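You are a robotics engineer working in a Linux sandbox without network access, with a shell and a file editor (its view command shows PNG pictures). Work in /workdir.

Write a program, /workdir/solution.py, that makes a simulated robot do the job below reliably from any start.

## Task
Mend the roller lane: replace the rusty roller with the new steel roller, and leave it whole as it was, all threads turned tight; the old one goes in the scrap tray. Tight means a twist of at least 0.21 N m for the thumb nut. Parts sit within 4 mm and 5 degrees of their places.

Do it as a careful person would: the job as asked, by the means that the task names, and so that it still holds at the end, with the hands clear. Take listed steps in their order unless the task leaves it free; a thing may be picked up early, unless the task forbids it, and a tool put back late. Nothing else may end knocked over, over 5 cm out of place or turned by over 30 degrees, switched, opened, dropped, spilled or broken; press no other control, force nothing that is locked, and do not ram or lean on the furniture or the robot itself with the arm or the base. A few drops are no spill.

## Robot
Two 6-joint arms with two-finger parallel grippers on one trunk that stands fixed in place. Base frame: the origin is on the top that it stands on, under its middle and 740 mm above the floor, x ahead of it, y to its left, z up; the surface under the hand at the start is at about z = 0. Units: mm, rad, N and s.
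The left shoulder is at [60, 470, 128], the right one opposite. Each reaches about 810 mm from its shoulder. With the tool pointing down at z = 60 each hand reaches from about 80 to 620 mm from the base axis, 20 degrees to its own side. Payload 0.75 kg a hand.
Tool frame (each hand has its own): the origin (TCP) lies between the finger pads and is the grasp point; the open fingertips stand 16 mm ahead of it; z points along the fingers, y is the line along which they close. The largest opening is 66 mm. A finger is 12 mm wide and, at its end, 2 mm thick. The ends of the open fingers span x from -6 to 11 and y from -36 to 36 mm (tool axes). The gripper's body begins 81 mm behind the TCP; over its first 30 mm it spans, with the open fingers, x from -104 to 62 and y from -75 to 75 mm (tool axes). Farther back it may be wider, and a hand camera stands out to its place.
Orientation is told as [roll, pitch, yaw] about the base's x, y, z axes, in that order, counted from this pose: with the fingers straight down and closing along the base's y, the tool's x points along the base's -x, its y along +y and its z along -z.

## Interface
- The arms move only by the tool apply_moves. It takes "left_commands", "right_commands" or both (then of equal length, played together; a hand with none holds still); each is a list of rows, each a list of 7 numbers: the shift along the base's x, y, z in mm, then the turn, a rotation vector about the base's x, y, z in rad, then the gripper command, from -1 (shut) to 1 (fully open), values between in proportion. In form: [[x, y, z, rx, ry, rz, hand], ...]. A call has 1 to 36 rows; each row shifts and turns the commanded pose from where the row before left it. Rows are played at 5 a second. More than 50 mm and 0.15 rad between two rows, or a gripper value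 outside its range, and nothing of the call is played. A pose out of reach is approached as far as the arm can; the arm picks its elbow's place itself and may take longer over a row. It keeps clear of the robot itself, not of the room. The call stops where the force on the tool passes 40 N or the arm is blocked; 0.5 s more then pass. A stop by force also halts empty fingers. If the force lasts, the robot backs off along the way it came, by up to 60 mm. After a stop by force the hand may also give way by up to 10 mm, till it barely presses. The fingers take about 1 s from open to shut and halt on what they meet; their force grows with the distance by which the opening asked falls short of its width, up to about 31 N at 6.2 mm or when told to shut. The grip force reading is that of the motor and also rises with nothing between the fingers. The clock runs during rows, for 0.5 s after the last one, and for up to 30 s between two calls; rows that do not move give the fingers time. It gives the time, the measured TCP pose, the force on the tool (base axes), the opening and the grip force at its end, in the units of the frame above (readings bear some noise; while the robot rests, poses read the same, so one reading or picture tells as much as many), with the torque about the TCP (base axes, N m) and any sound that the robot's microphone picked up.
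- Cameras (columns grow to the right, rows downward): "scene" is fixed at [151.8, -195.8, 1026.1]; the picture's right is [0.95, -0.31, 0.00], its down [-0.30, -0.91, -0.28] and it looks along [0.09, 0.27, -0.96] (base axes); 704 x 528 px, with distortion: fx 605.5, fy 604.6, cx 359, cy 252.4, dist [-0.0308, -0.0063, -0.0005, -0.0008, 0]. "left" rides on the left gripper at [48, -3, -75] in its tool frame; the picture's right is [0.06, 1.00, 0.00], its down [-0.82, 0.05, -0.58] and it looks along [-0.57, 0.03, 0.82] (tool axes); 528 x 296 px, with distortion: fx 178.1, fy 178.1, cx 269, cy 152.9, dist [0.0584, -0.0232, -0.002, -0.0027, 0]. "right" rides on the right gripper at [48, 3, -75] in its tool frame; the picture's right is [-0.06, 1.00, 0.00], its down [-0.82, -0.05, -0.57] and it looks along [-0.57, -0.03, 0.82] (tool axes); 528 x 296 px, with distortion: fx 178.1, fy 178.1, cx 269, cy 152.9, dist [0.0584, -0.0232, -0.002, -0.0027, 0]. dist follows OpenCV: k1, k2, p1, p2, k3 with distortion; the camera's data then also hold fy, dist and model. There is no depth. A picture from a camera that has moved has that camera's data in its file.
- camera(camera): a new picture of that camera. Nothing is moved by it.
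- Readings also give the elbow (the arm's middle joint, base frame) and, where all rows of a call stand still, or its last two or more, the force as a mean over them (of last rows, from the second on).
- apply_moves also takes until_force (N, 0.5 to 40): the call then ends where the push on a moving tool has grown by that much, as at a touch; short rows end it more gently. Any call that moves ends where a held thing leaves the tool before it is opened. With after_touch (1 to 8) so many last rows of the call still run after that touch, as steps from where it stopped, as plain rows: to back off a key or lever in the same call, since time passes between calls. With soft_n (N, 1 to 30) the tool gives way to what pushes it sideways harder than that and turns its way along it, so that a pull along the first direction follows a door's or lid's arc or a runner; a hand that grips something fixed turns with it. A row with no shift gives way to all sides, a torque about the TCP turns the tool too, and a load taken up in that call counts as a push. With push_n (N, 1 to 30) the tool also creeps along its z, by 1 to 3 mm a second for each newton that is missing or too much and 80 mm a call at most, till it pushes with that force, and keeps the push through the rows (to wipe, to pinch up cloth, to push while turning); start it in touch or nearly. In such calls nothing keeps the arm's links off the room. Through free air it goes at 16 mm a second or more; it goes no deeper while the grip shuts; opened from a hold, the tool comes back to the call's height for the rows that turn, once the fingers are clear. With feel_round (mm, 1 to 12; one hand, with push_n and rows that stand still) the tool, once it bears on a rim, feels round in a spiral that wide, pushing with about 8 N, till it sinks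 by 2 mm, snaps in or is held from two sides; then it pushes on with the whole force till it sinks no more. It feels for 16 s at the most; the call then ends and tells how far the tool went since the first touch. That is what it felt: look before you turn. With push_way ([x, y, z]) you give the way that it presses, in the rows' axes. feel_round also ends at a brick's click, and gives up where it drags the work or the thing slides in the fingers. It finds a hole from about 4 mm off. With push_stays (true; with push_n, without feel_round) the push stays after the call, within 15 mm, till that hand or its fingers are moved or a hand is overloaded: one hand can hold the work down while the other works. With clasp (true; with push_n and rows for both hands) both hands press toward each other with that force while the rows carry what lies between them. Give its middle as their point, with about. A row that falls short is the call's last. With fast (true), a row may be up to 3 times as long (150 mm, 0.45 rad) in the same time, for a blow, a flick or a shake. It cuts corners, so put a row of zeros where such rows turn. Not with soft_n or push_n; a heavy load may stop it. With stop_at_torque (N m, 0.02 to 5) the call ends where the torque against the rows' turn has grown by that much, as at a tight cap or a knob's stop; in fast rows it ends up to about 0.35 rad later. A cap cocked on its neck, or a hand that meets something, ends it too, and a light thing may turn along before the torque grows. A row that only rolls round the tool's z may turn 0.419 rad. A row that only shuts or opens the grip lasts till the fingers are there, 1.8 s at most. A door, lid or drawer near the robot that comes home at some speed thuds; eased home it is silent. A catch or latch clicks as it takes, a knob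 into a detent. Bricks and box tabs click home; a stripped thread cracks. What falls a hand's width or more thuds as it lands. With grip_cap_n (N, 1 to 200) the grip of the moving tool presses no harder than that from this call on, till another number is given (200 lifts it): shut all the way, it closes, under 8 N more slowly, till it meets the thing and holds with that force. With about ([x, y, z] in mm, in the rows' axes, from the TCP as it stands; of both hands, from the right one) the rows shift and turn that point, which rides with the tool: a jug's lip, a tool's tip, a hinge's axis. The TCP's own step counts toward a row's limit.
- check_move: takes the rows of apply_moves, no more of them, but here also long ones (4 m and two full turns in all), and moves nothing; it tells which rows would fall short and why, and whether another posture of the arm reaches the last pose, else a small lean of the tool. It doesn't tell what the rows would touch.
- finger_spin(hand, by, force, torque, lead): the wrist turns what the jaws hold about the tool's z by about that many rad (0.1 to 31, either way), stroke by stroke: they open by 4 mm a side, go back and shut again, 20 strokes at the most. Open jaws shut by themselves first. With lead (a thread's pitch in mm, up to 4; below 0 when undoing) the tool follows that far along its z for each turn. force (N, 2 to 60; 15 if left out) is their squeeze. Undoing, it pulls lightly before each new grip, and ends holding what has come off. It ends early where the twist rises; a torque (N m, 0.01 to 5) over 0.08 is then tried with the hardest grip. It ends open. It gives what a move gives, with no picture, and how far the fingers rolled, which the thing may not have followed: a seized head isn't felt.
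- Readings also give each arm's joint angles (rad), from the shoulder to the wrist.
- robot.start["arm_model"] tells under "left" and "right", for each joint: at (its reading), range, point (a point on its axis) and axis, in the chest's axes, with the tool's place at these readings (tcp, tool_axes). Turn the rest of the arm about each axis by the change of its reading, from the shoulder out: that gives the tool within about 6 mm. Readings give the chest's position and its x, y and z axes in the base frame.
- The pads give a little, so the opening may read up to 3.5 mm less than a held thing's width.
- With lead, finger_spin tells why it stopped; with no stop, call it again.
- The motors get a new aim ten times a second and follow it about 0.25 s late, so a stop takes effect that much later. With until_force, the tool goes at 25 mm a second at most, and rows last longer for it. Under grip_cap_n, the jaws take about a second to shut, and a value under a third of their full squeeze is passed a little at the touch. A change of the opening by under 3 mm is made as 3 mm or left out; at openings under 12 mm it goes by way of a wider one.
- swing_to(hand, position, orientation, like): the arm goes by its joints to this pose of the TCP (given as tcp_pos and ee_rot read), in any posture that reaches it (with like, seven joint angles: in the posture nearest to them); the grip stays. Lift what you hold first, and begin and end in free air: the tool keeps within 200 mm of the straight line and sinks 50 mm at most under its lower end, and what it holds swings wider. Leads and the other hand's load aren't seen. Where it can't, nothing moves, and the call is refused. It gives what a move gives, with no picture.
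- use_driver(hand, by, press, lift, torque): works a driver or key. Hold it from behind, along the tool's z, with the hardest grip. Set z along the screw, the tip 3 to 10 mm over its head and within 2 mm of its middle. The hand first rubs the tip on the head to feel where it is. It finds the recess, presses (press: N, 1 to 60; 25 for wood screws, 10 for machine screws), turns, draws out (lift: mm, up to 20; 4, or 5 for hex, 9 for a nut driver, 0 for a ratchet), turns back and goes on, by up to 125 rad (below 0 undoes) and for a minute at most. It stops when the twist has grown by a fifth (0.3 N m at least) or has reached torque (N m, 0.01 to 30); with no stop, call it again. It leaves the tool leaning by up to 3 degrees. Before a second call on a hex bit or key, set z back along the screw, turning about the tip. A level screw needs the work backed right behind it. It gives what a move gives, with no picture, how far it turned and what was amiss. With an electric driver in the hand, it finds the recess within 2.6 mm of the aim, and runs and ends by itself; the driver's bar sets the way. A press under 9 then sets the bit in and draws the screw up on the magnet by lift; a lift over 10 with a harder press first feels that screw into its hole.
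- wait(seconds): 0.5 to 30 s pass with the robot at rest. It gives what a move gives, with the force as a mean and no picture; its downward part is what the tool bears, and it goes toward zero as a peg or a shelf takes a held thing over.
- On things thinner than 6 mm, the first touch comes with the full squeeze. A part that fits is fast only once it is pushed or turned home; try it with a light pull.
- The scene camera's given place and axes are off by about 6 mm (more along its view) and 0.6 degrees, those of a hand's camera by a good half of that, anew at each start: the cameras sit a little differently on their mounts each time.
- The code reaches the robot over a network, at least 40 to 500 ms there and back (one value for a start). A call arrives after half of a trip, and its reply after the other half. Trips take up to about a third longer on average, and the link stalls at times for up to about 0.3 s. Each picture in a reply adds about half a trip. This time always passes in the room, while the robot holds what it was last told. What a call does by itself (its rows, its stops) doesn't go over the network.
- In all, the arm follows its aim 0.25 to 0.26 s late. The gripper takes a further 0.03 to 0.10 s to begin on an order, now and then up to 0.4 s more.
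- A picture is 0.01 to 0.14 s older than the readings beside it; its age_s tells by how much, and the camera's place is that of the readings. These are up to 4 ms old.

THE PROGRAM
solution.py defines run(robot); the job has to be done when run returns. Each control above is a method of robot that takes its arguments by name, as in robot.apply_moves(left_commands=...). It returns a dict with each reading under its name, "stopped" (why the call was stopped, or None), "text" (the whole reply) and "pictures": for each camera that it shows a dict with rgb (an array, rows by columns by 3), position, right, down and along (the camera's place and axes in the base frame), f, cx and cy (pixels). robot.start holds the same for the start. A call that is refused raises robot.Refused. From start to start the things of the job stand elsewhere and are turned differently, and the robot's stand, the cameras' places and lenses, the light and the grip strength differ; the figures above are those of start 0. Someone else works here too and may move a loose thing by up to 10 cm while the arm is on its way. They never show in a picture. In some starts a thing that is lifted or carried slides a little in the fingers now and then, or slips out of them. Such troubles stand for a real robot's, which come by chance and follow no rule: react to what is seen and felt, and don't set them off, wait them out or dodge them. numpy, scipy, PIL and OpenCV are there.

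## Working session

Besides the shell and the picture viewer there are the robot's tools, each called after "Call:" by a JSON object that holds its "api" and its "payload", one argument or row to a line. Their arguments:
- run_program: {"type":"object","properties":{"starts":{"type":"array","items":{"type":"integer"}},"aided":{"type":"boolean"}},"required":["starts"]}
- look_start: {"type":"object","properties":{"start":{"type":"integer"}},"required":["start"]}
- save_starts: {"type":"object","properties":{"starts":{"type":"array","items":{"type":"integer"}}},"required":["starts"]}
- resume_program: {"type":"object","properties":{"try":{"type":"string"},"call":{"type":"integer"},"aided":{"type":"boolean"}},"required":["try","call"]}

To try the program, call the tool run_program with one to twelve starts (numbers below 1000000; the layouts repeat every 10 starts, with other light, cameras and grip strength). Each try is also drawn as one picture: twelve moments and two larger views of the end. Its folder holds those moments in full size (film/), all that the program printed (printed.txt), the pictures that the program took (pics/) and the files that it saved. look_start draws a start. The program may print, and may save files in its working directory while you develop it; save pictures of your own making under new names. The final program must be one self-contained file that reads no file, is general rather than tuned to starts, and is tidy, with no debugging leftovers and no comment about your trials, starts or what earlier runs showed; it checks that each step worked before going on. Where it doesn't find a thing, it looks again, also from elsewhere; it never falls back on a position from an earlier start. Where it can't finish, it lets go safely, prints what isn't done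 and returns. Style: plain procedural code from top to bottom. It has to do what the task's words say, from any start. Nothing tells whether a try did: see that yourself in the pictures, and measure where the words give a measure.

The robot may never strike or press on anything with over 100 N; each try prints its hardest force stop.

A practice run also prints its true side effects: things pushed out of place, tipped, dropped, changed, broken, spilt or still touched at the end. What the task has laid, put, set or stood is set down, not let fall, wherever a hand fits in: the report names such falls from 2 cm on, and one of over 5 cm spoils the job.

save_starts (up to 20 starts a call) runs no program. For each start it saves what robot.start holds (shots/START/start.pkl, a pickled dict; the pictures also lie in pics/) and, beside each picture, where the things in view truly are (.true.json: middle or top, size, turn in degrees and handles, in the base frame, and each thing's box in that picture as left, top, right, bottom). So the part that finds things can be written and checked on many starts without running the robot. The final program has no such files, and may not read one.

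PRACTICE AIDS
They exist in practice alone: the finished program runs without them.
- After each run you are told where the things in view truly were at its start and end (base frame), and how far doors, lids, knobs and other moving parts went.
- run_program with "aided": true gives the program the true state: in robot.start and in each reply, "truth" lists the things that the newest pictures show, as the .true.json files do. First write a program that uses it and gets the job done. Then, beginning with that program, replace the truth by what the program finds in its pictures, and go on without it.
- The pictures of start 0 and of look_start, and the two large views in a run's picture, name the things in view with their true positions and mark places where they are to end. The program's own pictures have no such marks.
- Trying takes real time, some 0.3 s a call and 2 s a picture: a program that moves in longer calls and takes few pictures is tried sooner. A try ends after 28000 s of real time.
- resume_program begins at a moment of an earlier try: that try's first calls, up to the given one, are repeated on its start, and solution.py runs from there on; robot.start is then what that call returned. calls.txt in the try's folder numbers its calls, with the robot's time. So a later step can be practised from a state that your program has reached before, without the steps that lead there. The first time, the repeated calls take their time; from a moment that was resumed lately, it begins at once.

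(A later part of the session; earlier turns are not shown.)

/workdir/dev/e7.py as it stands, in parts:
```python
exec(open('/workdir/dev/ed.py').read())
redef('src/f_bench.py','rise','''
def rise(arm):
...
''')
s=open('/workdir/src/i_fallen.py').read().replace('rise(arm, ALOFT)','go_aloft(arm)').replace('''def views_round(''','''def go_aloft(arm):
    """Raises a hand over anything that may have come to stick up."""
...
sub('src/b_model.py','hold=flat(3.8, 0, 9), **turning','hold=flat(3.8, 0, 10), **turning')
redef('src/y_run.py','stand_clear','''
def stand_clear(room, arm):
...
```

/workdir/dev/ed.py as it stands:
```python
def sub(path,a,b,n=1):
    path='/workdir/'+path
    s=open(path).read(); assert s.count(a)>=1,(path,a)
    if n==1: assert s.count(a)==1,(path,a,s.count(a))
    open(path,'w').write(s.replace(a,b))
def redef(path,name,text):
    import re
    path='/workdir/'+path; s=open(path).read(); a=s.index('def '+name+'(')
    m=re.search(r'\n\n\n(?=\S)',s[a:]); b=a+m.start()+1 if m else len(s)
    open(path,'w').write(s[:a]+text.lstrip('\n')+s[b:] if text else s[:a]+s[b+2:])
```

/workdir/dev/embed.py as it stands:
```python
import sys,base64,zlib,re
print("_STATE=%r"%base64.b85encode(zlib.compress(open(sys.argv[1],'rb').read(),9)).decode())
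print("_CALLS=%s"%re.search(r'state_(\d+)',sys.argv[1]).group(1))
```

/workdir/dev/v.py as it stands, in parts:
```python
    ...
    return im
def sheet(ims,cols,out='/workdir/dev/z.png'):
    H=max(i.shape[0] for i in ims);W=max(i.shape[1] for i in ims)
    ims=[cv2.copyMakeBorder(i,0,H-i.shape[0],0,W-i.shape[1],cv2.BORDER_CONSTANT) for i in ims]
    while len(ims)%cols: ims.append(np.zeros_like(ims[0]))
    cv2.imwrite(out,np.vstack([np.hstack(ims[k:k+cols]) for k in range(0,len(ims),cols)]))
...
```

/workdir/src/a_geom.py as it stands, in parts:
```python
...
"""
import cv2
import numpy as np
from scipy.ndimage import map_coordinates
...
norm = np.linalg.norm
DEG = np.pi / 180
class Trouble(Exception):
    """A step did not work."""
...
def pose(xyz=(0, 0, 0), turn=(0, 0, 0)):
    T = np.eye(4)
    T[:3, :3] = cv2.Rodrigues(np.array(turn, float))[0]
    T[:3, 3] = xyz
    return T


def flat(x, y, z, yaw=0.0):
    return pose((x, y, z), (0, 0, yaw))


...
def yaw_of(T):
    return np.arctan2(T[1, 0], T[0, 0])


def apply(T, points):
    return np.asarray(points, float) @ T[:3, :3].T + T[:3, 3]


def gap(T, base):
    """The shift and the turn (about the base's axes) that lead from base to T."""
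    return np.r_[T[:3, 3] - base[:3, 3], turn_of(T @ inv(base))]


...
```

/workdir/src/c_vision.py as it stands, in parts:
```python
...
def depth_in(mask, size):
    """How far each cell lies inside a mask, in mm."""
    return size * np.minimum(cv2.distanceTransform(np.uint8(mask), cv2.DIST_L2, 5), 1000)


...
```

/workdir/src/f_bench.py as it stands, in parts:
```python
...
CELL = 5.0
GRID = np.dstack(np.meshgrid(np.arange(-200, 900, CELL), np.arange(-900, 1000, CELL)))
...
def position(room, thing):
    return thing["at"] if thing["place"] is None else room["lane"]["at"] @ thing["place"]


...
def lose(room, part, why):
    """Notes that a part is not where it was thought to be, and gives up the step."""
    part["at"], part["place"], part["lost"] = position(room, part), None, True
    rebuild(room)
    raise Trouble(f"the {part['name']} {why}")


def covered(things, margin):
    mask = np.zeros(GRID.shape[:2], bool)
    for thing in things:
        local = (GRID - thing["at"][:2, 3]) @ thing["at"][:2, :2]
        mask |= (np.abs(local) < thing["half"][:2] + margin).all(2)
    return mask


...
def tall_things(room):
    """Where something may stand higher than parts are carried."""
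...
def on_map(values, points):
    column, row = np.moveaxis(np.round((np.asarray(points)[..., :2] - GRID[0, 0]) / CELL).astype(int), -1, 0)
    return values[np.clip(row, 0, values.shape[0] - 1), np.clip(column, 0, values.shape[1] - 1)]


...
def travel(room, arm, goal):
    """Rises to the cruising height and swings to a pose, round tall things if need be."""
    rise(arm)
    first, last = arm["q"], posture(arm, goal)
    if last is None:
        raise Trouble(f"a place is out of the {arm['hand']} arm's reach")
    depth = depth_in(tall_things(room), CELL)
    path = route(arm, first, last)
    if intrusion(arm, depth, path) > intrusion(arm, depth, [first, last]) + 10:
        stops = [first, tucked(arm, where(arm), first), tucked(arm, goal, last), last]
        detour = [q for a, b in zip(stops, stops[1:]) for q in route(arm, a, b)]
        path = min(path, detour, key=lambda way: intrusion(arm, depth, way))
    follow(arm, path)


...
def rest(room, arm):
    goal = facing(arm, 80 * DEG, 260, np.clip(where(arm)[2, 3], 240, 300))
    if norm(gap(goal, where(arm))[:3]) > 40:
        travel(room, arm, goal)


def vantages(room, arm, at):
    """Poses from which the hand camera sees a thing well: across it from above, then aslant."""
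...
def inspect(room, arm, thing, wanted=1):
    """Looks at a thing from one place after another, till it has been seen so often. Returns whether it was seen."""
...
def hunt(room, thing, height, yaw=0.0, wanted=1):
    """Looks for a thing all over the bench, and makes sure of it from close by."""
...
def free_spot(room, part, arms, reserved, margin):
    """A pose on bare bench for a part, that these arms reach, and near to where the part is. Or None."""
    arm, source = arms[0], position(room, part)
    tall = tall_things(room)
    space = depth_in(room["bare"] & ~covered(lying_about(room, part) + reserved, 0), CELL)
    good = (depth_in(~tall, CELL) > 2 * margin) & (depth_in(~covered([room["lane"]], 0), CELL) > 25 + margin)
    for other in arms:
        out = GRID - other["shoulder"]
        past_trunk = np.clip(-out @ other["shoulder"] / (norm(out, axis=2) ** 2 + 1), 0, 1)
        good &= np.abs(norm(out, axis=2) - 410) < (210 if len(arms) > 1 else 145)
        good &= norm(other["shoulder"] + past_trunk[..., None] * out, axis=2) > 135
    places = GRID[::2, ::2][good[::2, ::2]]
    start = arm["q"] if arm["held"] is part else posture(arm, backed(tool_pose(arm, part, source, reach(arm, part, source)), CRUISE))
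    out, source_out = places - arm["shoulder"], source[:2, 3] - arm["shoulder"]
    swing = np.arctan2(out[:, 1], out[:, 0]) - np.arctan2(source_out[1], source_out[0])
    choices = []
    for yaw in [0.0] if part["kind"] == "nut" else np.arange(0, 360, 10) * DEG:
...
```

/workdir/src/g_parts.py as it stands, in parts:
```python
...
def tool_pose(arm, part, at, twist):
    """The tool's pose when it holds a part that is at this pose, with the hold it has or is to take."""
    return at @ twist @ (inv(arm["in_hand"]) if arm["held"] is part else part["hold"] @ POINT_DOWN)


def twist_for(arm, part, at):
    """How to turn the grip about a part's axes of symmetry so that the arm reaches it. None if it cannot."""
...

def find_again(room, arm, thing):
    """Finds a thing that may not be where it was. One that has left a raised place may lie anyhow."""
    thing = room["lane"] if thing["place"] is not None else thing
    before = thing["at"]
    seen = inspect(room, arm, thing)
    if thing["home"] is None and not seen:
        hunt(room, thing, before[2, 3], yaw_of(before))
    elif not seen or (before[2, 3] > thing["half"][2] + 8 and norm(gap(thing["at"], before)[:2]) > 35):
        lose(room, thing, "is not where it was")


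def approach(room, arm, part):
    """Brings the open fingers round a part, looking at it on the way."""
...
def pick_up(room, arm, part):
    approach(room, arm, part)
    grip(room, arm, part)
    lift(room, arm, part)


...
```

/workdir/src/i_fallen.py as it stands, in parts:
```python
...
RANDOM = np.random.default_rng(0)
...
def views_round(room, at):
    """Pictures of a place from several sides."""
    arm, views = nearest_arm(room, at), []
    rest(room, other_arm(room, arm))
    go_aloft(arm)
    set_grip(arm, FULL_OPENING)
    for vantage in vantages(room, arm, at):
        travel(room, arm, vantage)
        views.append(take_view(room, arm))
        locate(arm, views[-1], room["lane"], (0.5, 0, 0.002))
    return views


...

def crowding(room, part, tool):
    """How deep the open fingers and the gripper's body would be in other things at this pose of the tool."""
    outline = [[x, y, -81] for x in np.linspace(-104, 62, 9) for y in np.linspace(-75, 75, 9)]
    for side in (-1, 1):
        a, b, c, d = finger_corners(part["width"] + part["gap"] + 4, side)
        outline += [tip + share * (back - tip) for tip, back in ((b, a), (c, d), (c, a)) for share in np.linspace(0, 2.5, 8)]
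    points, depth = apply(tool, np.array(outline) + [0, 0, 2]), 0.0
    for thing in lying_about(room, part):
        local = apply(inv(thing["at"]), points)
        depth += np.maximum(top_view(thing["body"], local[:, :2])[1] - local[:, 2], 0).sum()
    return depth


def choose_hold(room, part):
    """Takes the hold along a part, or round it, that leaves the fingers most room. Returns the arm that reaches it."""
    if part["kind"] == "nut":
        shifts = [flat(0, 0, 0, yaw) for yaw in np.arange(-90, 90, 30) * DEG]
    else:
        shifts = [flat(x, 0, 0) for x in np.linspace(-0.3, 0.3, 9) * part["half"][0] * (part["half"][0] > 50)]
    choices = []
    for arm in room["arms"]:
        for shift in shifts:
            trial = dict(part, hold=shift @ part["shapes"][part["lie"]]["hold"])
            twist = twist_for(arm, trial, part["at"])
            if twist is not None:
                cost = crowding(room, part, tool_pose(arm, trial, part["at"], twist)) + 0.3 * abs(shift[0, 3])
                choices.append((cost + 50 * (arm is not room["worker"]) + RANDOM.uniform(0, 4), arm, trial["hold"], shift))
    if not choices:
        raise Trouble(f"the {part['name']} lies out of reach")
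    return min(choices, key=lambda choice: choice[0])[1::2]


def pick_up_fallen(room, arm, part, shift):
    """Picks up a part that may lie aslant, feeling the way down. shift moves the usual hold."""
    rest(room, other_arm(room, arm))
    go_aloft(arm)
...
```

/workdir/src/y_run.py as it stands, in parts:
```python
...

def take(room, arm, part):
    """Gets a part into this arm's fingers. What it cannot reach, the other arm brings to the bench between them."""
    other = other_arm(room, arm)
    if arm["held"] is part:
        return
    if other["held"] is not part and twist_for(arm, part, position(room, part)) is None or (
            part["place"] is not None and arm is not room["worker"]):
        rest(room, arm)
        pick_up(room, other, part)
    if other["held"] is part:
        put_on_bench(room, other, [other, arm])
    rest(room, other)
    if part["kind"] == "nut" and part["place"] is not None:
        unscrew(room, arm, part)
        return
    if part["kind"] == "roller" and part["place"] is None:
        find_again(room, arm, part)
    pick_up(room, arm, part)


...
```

View /workdir/runs/031_start106/film.png

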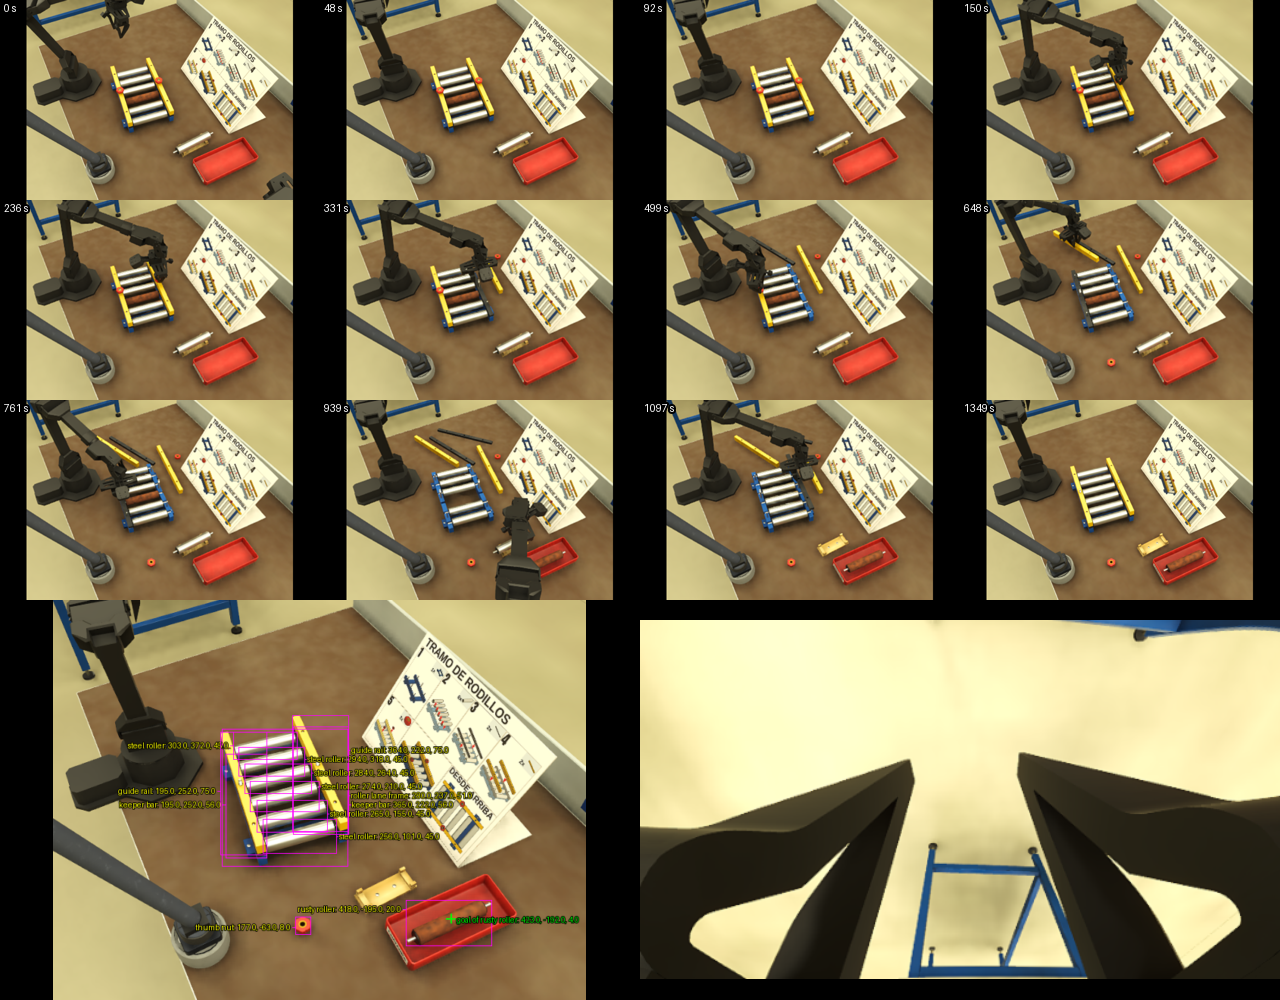

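```bash
cd /workdir && cp -r src src_031 && python3 - <<'E'
import sys; sys.path.insert(0,'/workdir/dev')
from ed import *
redef('src/g_parts.py','find_again','''
def find_again(room, arm, thing):
    """Finds a thing that may not be where it was. A part that has strayed may lie anyhow, like one that has fallen."""
    thing = room["lane"] if thing["place"] is not None else thing
    before = thing["at"]
    seen = inspect(room, arm, thing)
    if thing["home"] is None:
        if not seen:
            hunt(room, thing, before[2, 3], yaw_of(before))
    elif not seen or norm(gap(thing["at"], before)[:2]) > 35:
        lose(room, thing, "is not where it was")
''')
sub('src/y_run.py','''    if other["held"] is not part and twist_for(arm, part, position(room, part)) is None or (
            part["place"] is not None and arm is not room["worker"]):
        rest(room, arm)
        pick_up(room, other, part)
''','''    if other["held"] is not part and not can_take(room, arm, part):
        if part["place"] is None and not can_take(room, other, part):
            lose(room, part, "lies too far out")
        rest(room, arm)
        pick_up(room, other, part)
''')
sub('src/y_run.py','''def take(room, arm, part):''','''def can_take(room, arm, part):
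    """Whether an arm reaches a part. Only the arm that has learnt the lane works on it."""
    return arm is room["worker"] if part["place"] is not None else twist_for(arm, part, part["at"]) is not None


def take(room, arm, part):''')
sub('src/i_fallen.py','''    for vantage in vantages(room, arm, at):
        travel(room, arm, vantage)
''','''    depth = depth_in(tall_things(room), CELL)
    for vantage in vantages(room, arm, at):
        if views and on_map(depth, vantage[:3, 3]) > 30:
            break
        travel(room, arm, vantage)
''')
redef('src/i_fallen.py','choose_hold','''
def choose_hold(room, part):
    """The arm and the shift of the usual hold, along a part or round it, that leave the fingers most room.

    The tool leans where it cannot reach the part upright.
    """
    if part["kind"] == "nut":
        shifts = [flat(0, 0, 0, yaw) for yaw in np.arange(-90, 90, 30) * DEG]
    else:
        shifts = [flat(x, 0, 0) for x in np.unique(np.linspace(-0.3, 0.3, 9) * part["half"][0] * (part["half"][0] > 50))]
    tall, choices = depth_in(tall_things(room), CELL), []
    for arm, shift, lean in product(room["arms"], shifts, (0, 10, -10, 20, -20)):
        shift = shift @ pose(turn=(0, lean * DEG, 0))
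        trial = dict(part, hold=shift @ part["shapes"][part["lie"]]["hold"])
        twist = twist_for(arm, trial, part["at"])
        if twist is not None:
            cost = crowding(room, part, tool_pose(arm, trial, part["at"], twist), tall) + 0.3 * abs(shift[0, 3]) + abs(lean)
            choices.append((cost + 50 * (arm is not room["worker"]) + RANDOM.uniform(0, 4), arm, shift))
    if not choices:
        raise Trouble(f"the {part['name']} lies out of reach")
    return min(choices, key=lambda choice: choice[0])[1:]
''')
sub('src/i_fallen.py','def crowding(room, part, tool):','def crowding(room, part, tool, tall):')
sub('src/i_fallen.py','''    points, depth = apply(tool, np.array(outline) + [0, 0, 2]), 0.0
''','''    points = apply(tool, np.array(outline) + [0, 0, 2])
    depth = 0.5 * on_map(tall, points).max()
''')
sub('src/a_geom.py','import cv2\n','from itertools import product\n\nimport cv2\n')
sub('src/f_bench.py','''    good = (depth_in(~tall, CELL) > 2 * margin) & (depth_in(~covered([room["lane"]], 0), CELL) > 25 + margin)
    for other in arms:
        out = GRID - other["shoulder"]
''','''    headroom = depth_in(~tall, CELL)
    good = (headroom > 2 * margin) & (depth_in(~covered([room["lane"]], 0), CELL) > 25 + margin)
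    risk = np.maximum(180 - headroom, 0) * (len(arms) == 1)
    for other in arms:
        out = GRID - other["shoulder"]
        risk += np.maximum(np.abs(norm(out, axis=2) - 370) - 85, 0)
''')
sub('src/f_bench.py','''        for other in arms:
            cost += 2 * np.maximum(np.abs(norm(places - other["shoulder"], axis=1) - 390) - 80, 0)
''','''        cost += on_map(risk, places) * (6 if len(arms) == 1 else 2)
''')
sub('src/f_bench.py','''    """A pose on bare bench for a part, that these arms reach, and near to where the part is. Or None."""''','''    """A pose on bare bench for a part, that these arms reach, and near to where the part is. Or None.

    Places well within reach and well away from tall things come first.
    """''')
E
sed -n '/def load_state/,$p' dev/v.py
```

```text
def load_state(path):
    import io
    class U(pickle.Unpickler):
        def persistent_load(s,p): return make_body(pickle.loads(p[1]))
    room=U(open(path,'rb')).load()
    room['worker']=room['arms'][room['worker'].index(True)]
    return room
def map_picture(room,sc=2,text=''):
    im=np.zeros(GRID.shape[:2]+(3,),np.uint8)
    im[room['open']]=(60,60,60); im[room['bare']]=(60,110,150); im[tall_things(room)]//=2; im[tall_things(room),0]+=90
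    for t in lying_about(room): im[covered([t],0)]={'lane':(255,120,0),'tray':(0,0,255),'bar':(0,255,255),'nut':(80,80,255)}.get(t['kind'],(220,220,220))
    im=cv2.resize(im,None,fx=sc,fy=sc,interpolation=cv2.INTER_NEAREST)
    for a in room['arms']:
        c=tuple(((a['shoulder']-GRID[0,0])/CELL*sc).astype(int))
        for r in (200,300,400,500): cv2.circle(im,c,int(r/CELL*sc),(0,160,0),1)
    im=np.ascontiguousarray(im.transpose(1,0,2)[::-1,::-1])
    cv2.putText(im,text,(4,im.shape[0]-6),0,0.5,(255,255,255),1)
    return im
```

```bash
cd /workdir; ls; md5sum solution.py; cat dev/final.sh; cat dev/mk.sh; diff -ru src_031 src
```

```text
__pycache__
dev
pics
runs
shots
solution.py
src
src_019
src_025
src_031
start0
5ab527a81b355ac97b1522473e8f1a5c  solution.py
#!/bin/bash
cd /workdir; cat src/[a-y]*.py > solution.py; python3 -m py_compile solution.py; wc -l solution.py; md5sum solution.py
#!/bin/bash
# mk.sh runfile [state.pkl]
cd /workdir; (cat src/[a-y]*.py dev/devtail.py; [ -n "$2" ] && python3 dev/embed.py $2; cat $1) > solution.py; python3 -m py_compile solution.py
diff -ru src_031/a_geom.py src/a_geom.py
--- src_031/a_geom.py	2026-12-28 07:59:33.143949764 +0000
+++ src/a_geom.py	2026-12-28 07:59:33.176000197 +0000
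@@ -3,6 +3,8 @@
 
 Things are found by fitting simple models of them to the pictures. The same fits correct the arms' readings.
 """
+from itertools import product
+
 import cv2
 import numpy as np
 from scipy.ndimage import map_coordinates
diff -ru src_031/f_bench.py src/f_bench.py
--- src_031/f_bench.py	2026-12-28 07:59:33.143561084 +0000
+++ src/f_bench.py	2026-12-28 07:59:33.176279237 +0000
@@ -309,13 +309,19 @@
 
 
 def free_spot(room, part, arms, reserved, margin):
-    """A pose on bare bench for a part, that these arms reach, and near to where the part is. Or None."""
+    """A pose on bare bench for a part, that these arms reach, and near to where the part is. Or None.
+
+    Places well within reach and well away from tall things come first.
+    """
     arm, source = arms[0], position(room, part)
     tall = tall_things(room)
     space = depth_in(room["bare"] & ~covered(lying_about(room, part) + reserved, 0), CELL)
-    good = (depth_in(~tall, CELL) > 2 * margin) & (depth_in(~covered([room["lane"]], 0), CELL) > 25 + margin)
+    headroom = depth_in(~tall, CELL)
+    good = (headroom > 2 * margin) & (depth_in(~covered([room["lane"]], 0), CELL) > 25 + margin)
+    risk = np.maximum(180 - headroom, 0) * (len(arms) == 1)
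     for other in arms:
         out = GRID - other["shoulder"]
+        risk += np.maximum(np.abs(norm(out, axis=2) - 370) - 85, 0)
         past_trunk = np.clip(-out @ other["shoulder"] / (norm(out, axis=2) ** 2 + 1), 0, 1)
         good &= np.abs(norm(out, axis=2) - 410) < (210 if len(arms) > 1 else 145)
         good &= norm(other["shoulder"] + past_trunk[..., None] * out, axis=2) > 135
@@ -329,8 +335,7 @@
         clearance = on_map(space, places[:, None] + along).min(1) - part["half"][1]
         turn = np.abs(wrap(yaw - yaw_of(source) - swing))
         cost = norm(places - source[:2, 3], axis=1) + turn * {"nut": 0, "roller": 15, "bar": 50}[part["kind"]]
-        for other in arms:
-            cost += 2 * np.maximum(np.abs(norm(places - other["shoulder"], axis=1) - 390) - 80, 0)
+        cost += on_map(risk, places) * (6 if len(arms) == 1 else 2)
         choices += [(cost[k], *places[k], yaw) for k in np.flatnonzero(clearance > margin)]
     depth, best = depth_in(tall, CELL), (np.inf, None)
     for cost, x, y, yaw in sorted(choices)[:900:3]:
diff -ru src_031/g_parts.py src/g_parts.py
--- src_031/g_parts.py	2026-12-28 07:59:33.143779784 +0000
+++ src/g_parts.py	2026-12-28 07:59:33.173019305 +0000
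@@ -40,13 +40,14 @@
 
 
 def find_again(room, arm, thing):
-    """Finds a thing that may not be where it was. One that has left a raised place may lie anyhow."""
+    """Finds a thing that may not be where it was. A part that has strayed may lie anyhow, like one that has fallen."""
     thing = room["lane"] if thing["place"] is not None else thing
     before = thing["at"]
     seen = inspect(room, arm, thing)
-    if thing["home"] is None and not seen:
-        hunt(room, thing, before[2, 3], yaw_of(before))
-    elif not seen or (before[2, 3] > thing["half"][2] + 8 and norm(gap(thing["at"], before)[:2]) > 35):
+    if thing["home"] is None:
+        if not seen:
+            hunt(room, thing, before[2, 3], yaw_of(before))
+    elif not seen or norm(gap(thing["at"], before)[:2]) > 35:
         lose(room, thing, "is not where it was")
 
 
diff -ru src_031/i_fallen.py src/i_fallen.py
--- src_031/i_fallen.py	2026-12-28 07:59:33.143866974 +0000
+++ src/i_fallen.py	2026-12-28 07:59:33.175898287 +0000
@@ -107,7 +107,10 @@
     rest(room, other_arm(room, arm))
     go_aloft(arm)
     set_grip(arm, FULL_OPENING)
+    depth = depth_in(tall_things(room), CELL)
     for vantage in vantages(room, arm, at):
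+        if views and on_map(depth, vantage[:3, 3]) > 30:
+            break
         travel(room, arm, vantage)
         views.append(take_view(room, arm))
         locate(arm, views[-1], room["lane"], (0.5, 0, 0.002))
@@ -142,13 +145,14 @@
 
 # ---------------------------------------------------------------- picking up a part that has fallen
 
-def crowding(room, part, tool):
+def crowding(room, part, tool, tall):
     """How deep the open fingers and the gripper's body would be in other things at this pose of the tool."""
     outline = [[x, y, -81] for x in np.linspace(-104, 62, 9) for y in np.linspace(-75, 75, 9)]
     for side in (-1, 1):
         a, b, c, d = finger_corners(part["width"] + part["gap"] + 4, side)
         outline += [tip + share * (back - tip) for tip, back in ((b, a), (c, d), (c, a)) for share in np.linspace(0, 2.5, 8)]
-    points, depth = apply(tool, np.array(outline) + [0, 0, 2]), 0.0
+    points = apply(tool, np.array(outline) + [0, 0, 2])
+    depth = 0.5 * on_map(tall, points).max()
     for thing in lying_about(room, part):
         local = apply(inv(thing["at"]), points)
         depth += np.maximum(top_view(thing["body"], local[:, :2])[1] - local[:, 2], 0).sum()
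@@ -156,22 +160,25 @@
 
 
 def choose_hold(room, part):
-    """Takes the hold along a part, or round it, that leaves the fingers most room. Returns the arm that reaches it."""
+    """The arm and the shift of the usual hold, along a part or round it, that leave the fingers most room.
+
+    The tool leans where it cannot reach the part upright.
+    """
     if part["kind"] == "nut":
         shifts = [flat(0, 0, 0, yaw) for yaw in np.arange(-90, 90, 30) * DEG]
     else:
-        shifts = [flat(x, 0, 0) for x in np.linspace(-0.3, 0.3, 9) * part["half"][0] * (part["half"][0] > 50)]
-    choices = []
-    for arm in room["arms"]:
-        for shift in shifts:
-            trial = dict(part, hold=shift @ part["shapes"][part["lie"]]["hold"])
-            twist = twist_for(arm, trial, part["at"])
-            if twist is not None:
-                cost = crowding(room, part, tool_pose(arm, trial, part["at"], twist)) + 0.3 * abs(shift[0, 3])
-                choices.append((cost + 50 * (arm is not room["worker"]) + RANDOM.uniform(0, 4), arm, trial["hold"], shift))
+        shifts = [flat(x, 0, 0) for x in np.unique(np.linspace(-0.3, 0.3, 9) * part["half"][0] * (part["half"][0] > 50))]
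+    tall, choices = depth_in(tall_things(room), CELL), []
+    for arm, shift, lean in product(room["arms"], shifts, (0, 10, -10, 20, -20)):
+        shift = shift @ pose(turn=(0, lean * DEG, 0))
+        trial = dict(part, hold=shift @ part["shapes"][part["lie"]]["hold"])
+        twist = twist_for(arm, trial, part["at"])
+        if twist is not None:
+            cost = crowding(room, part, tool_pose(arm, trial, part["at"], twist), tall) + 0.3 * abs(shift[0, 3]) + abs(lean)
+            choices.append((cost + 50 * (arm is not room["worker"]) + RANDOM.uniform(0, 4), arm, shift))
     if not choices:
         raise Trouble(f"the {part['name']} lies out of reach")
-    return min(choices, key=lambda choice: choice[0])[1::2]
+    return min(choices, key=lambda choice: choice[0])[1:]
 
 
 def pick_up_fallen(room, arm, part, shift):
diff -ru src_031/y_run.py src/y_run.py
--- src_031/y_run.py	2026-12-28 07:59:33.143796424 +0000
+++ src/y_run.py	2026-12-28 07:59:33.173336765 +0000
@@ -2,13 +2,19 @@
 
 # ---------------------------------------------------------------- the job
 
+def can_take(room, arm, part):
+    """Whether an arm reaches a part. Only the arm that has learnt the lane works on it."""
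+    return arm is room["worker"] if part["place"] is not None else twist_for(arm, part, part["at"]) is not None
+
+
 def take(room, arm, part):
     """Gets a part into this arm's fingers. What it cannot reach, the other arm brings to the bench between them."""
     other = other_arm(room, arm)
     if arm["held"] is part:
         return
-    if other["held"] is not part and twist_for(arm, part, position(room, part)) is None or (
-            part["place"] is not None and arm is not room["worker"]):
+    if other["held"] is not part and not can_take(room, arm, part):
+        if part["place"] is None and not can_take(room, other, part):
+            lose(room, part, "lies too far out")
         rest(room, arm)
         pick_up(room, other, part)
     if other["held"] is part:
```

```bash
cd /workdir; wc -l src/*; cat dev/v.py; cat dev/lg.sh; cat dev/x14.py; cat dev/x16.py
```

```text
   73 src/a_geom.py
  117 src/b_model.py
  290 src/c_vision.py
   63 src/d_fingers.py
  329 src/e_arm.py
  364 src/f_bench.py
  199 src/g_parts.py
  103 src/h_nut.py
  265 src/i_fallen.py
  131 src/y_run.py
 1934 total
import sys,pickle,json,time,glob,os
sys.path.insert(0,'/workdir')
for f in sorted(glob.glob('/workdir/src/[a-y]*.py')): exec(compile(open(f).read(),f,'exec'))
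np.set_printoptions(suppress=True,precision=2,linewidth=170)
def overlay(view,things,sc=2.5,crop=None,text='',gamma=0.8,reach=3,others=()):
    im=(255*(view['rgb'][:,:,::-1]/255)**gamma).astype(np.uint8)
    im=cv2.resize(im,None,fx=sc,fy=sc,interpolation=cv2.INTER_CUBIC)
    for i,(b,T) in enumerate(things):
        pts,px,n,a,c=expected_edges(view,b,T,[t for j,t in enumerate(things) if j!=i]+list(others))
        if len(px)==0: continue
        off,ok=find_edges(view,px,n,a,c,reach)
        for p,nn,o,k in zip(px,n,off,ok):
            q=tuple(((p+0.5)*sc*16-8).astype(int))
            cv2.circle(im,q,18,(0,255,0) if k and abs(o)<1 else ((255,255,0) if k else (255,0,255)),-1,cv2.LINE_AA,4)
    if crop: im=im[int(crop[1]*sc):int(crop[3]*sc),int(crop[0]*sc):int(crop[2]*sc)].copy()
    cv2.putText(im,text,(4,im.shape[0]-6),0,0.5,(255,255,255),1)
    return im
def sheet(ims,cols,out='/workdir/dev/z.png'):
    H=max(i.shape[0] for i in ims);W=max(i.shape[1] for i in ims)
    ims=[cv2.copyMakeBorder(i,0,H-i.shape[0],0,W-i.shape[1],cv2.BORDER_CONSTANT) for i in ims]
    while len(ims)%cols: ims.append(np.zeros_like(ims[0]))
    cv2.imwrite(out,np.vstack([np.hstack(ims[k:k+cols]) for k in range(0,len(ims),cols)]))
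def start(s): return pickle.load(open(f'/workdir/shots/{s}/start.pkl','rb'))
def truth(s):
    T={}
    for c in ['scene','left','right']:
        for t in json.load(open(f'/workdir/shots/{s}/pics/000_{c}.true.json'))['things']:
            if 'centre' in t: T[(t['name'],tuple(t['centre']))]=t
    return list(T.values())
def true_lane(s):
    T=truth(s); t=[t for t in T if t['name']=='roller lane frame'][0]
    n=np.array([t['centre'] for t in T if t['name']=='steel roller' and t['centre'][2]>40]); n=n[np.argsort(-n[:,1])]
    d=n[-1]-n[0]
    return flat(*t['centre'][:2],0,np.arctan2(d[1],d[0]))
def vec(T): return np.r_[T[:3,3],turn_of(T)/DEG]
def tool(r,h='left'):
    T=np.eye(4); T[:3,:3]=Rotation.from_euler('xyz',r[h+'_ee_rot']).as_matrix()@np.diag([-1.,1,-1]); T[:3,3]=r[h+'_tcp_pos']; return T
def views(run):
    out=[]
    if not os.path.exists(run): run=sorted(glob.glob(f'/workdir/runs/{run}*'))[-1]
    with open(run+'/views.pkl','rb') as f:
        while True:
            try: out.append(pickle.load(f))
            except EOFError: break
    return out
def live(d):
    d=dict(d); d['rgb']=d['rgb'].astype(np.float32); d['maps']=colour_maps(d['rgb']); return d
def plain(d,sc=1.0,crop=None,gamma=0.8,text=None):
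    im=(255*(d['rgb'][:,:,::-1]/255)**gamma).astype(np.uint8)
    if crop: im=im[crop[1]:crop[3],crop[0]:crop[2]]
    im=cv2.resize(im,None,fx=sc,fy=sc,interpolation=cv2.INTER_CUBIC)
    cv2.putText(im,text or d.get('tag',''),(4,im.shape[0]-6),0,0.5,(255,255,255),1); return im

def lane_state(gone=0,rusty=3):
    solids=frame_solids()
    for k,x in enumerate(SLOTS): solids+=placed(roller_solids(RUST if k==rusty else STEEL),flat(x,0,AXLE_Z,np.pi/2))
    for y in (-SIDE_Y,SIDE_Y):
        if y<0 or gone<3: solids+=placed(bar_solids(12,GREY),flat(0,y,56))
        if y<0 or gone<2: solids+=placed(bar_solids(26,YELLOW),flat(0,y,75))
        if y<0 or gone<1: solids+=placed(nut_solids(),flat(0,y,96))
    return make_body(solids)

def fits(run):
    out=[]
    if not os.path.exists(run): run=sorted(glob.glob(f'/workdir/runs/{run}*'))[-1]
    with open(run+'/fits.pkl','rb') as f:
        while True:
            try: out.append(pickle.load(f))
            except EOFError: break
    return out
def show_fit(run,n,k=-1,sc=1.6,crop=None,V=None,F=None):
    V=V or views(run); F=[f for f in (F or fits(run)) if f[0]==n]
    v=live(V[n])
    if not F: return plain(v,sc,crop)
    _,sol,T0,piv,spread,others,reaches,r=F[k]
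    return overlay(v,[(make_body(sol),r['T'])],sc,crop,f"{n} {r['share']:.2f}/{r['count']}",others=[(make_body(s),T) for s,T in others])

def load_state(path):
    import io
    class U(pickle.Unpickler):
        def persistent_load(s,p): return make_body(pickle.loads(p[1]))
    room=U(open(path,'rb')).load()
    room['worker']=room['arms'][room['worker'].index(True)]
    return room
def map_picture(room,sc=2,text=''):
    im=np.zeros(GRID.shape[:2]+(3,),np.uint8)
    im[room['open']]=(60,60,60); im[room['bare']]=(60,110,150); im[tall_things(room)]//=2; im[tall_things(room),0]+=90
    for t in lying_about(room): im[covered([t],0)]={'lane':(255,120,0),'tray':(0,0,255),'bar':(0,255,255),'nut':(80,80,255)}.get(t['kind'],(220,220,220))
    im=cv2.resize(im,None,fx=sc,fy=sc,interpolation=cv2.INTER_NEAREST)
    for a in room['arms']:
        c=tuple(((a['shoulder']-GRID[0,0])/CELL*sc).astype(int))
        for r in (200,300,400,500): cv2.circle(im,c,int(r/CELL*sc),(0,160,0),1)
    im=np.ascontiguousarray(im.transpose(1,0,2)[::-1,::-1])
    cv2.putText(im,text,(4,im.shape[0]-6),0,0.5,(255,255,255),1)
    return im
#!/bin/bash
# lg.sh run pattern n : log from the pattern on
awk "/$2/{f=1} f" /workdir/runs/$1/log.txt | grep -vE "^\s+\[|^\s+\.\.\.|^$|'rgb'|locate lane ok|-> True|settle|^ *inspect|^ *find_again" | cut -c1-${4:-200} | head -${3:-100}
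_DROP['p']=lambda part: 0.2
def toss(room,arm,part,tilt,seed):
    pick_up(room,arm,part)
    spot=open_bench(room,arm,dict(part,lean=1))
    T=flat(*spot[:2,3],150,yaw_of(spot))@POINT_DOWN
    travel(room,arm,T)
    line(arm,flat(*spot[:2,3],90+10*seed,yaw_of(spot))@pose(turn=(0,-tilt*DEG,0))@POINT_DOWN)
    part['at'],part['lost'],arm['held']=where(arm)@arm['in_hand'],True,None
    set_grip(arm,50); robot=room['robot']; robot.wait(seconds=1.5)
    line(arm,T)
def run(robot):
    robot=_Robot(robot); room=restore(robot,_STATE,_CALLS); _DROP['room']=room
    part=part_named(room,room['part']); arm=room['worker']
    part['shapes']=make_bar('x',26,YELLOW,None)['shapes']; part['tip']=part['shapes'][1]['tip']
    try: persist(room,lambda room,part:None,part)
    except Trouble as e: print('FAILED',e)
    print('rail',part['lie'],xyzw(part['at']))
    nut=part_named(room,'far thumb nut')
    for k,tilt in enumerate((85,75,85,65,85)):
        try:
            persist(room,lambda room,part:toss(room,arm,part,tilt,k),nut)
            persist(room,lambda room,part:None,nut)
            print('nut',nut['lie'],xyzw(nut['at']),truth_of(nut))
        except Trouble as e: print('FAILED',e); break
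```

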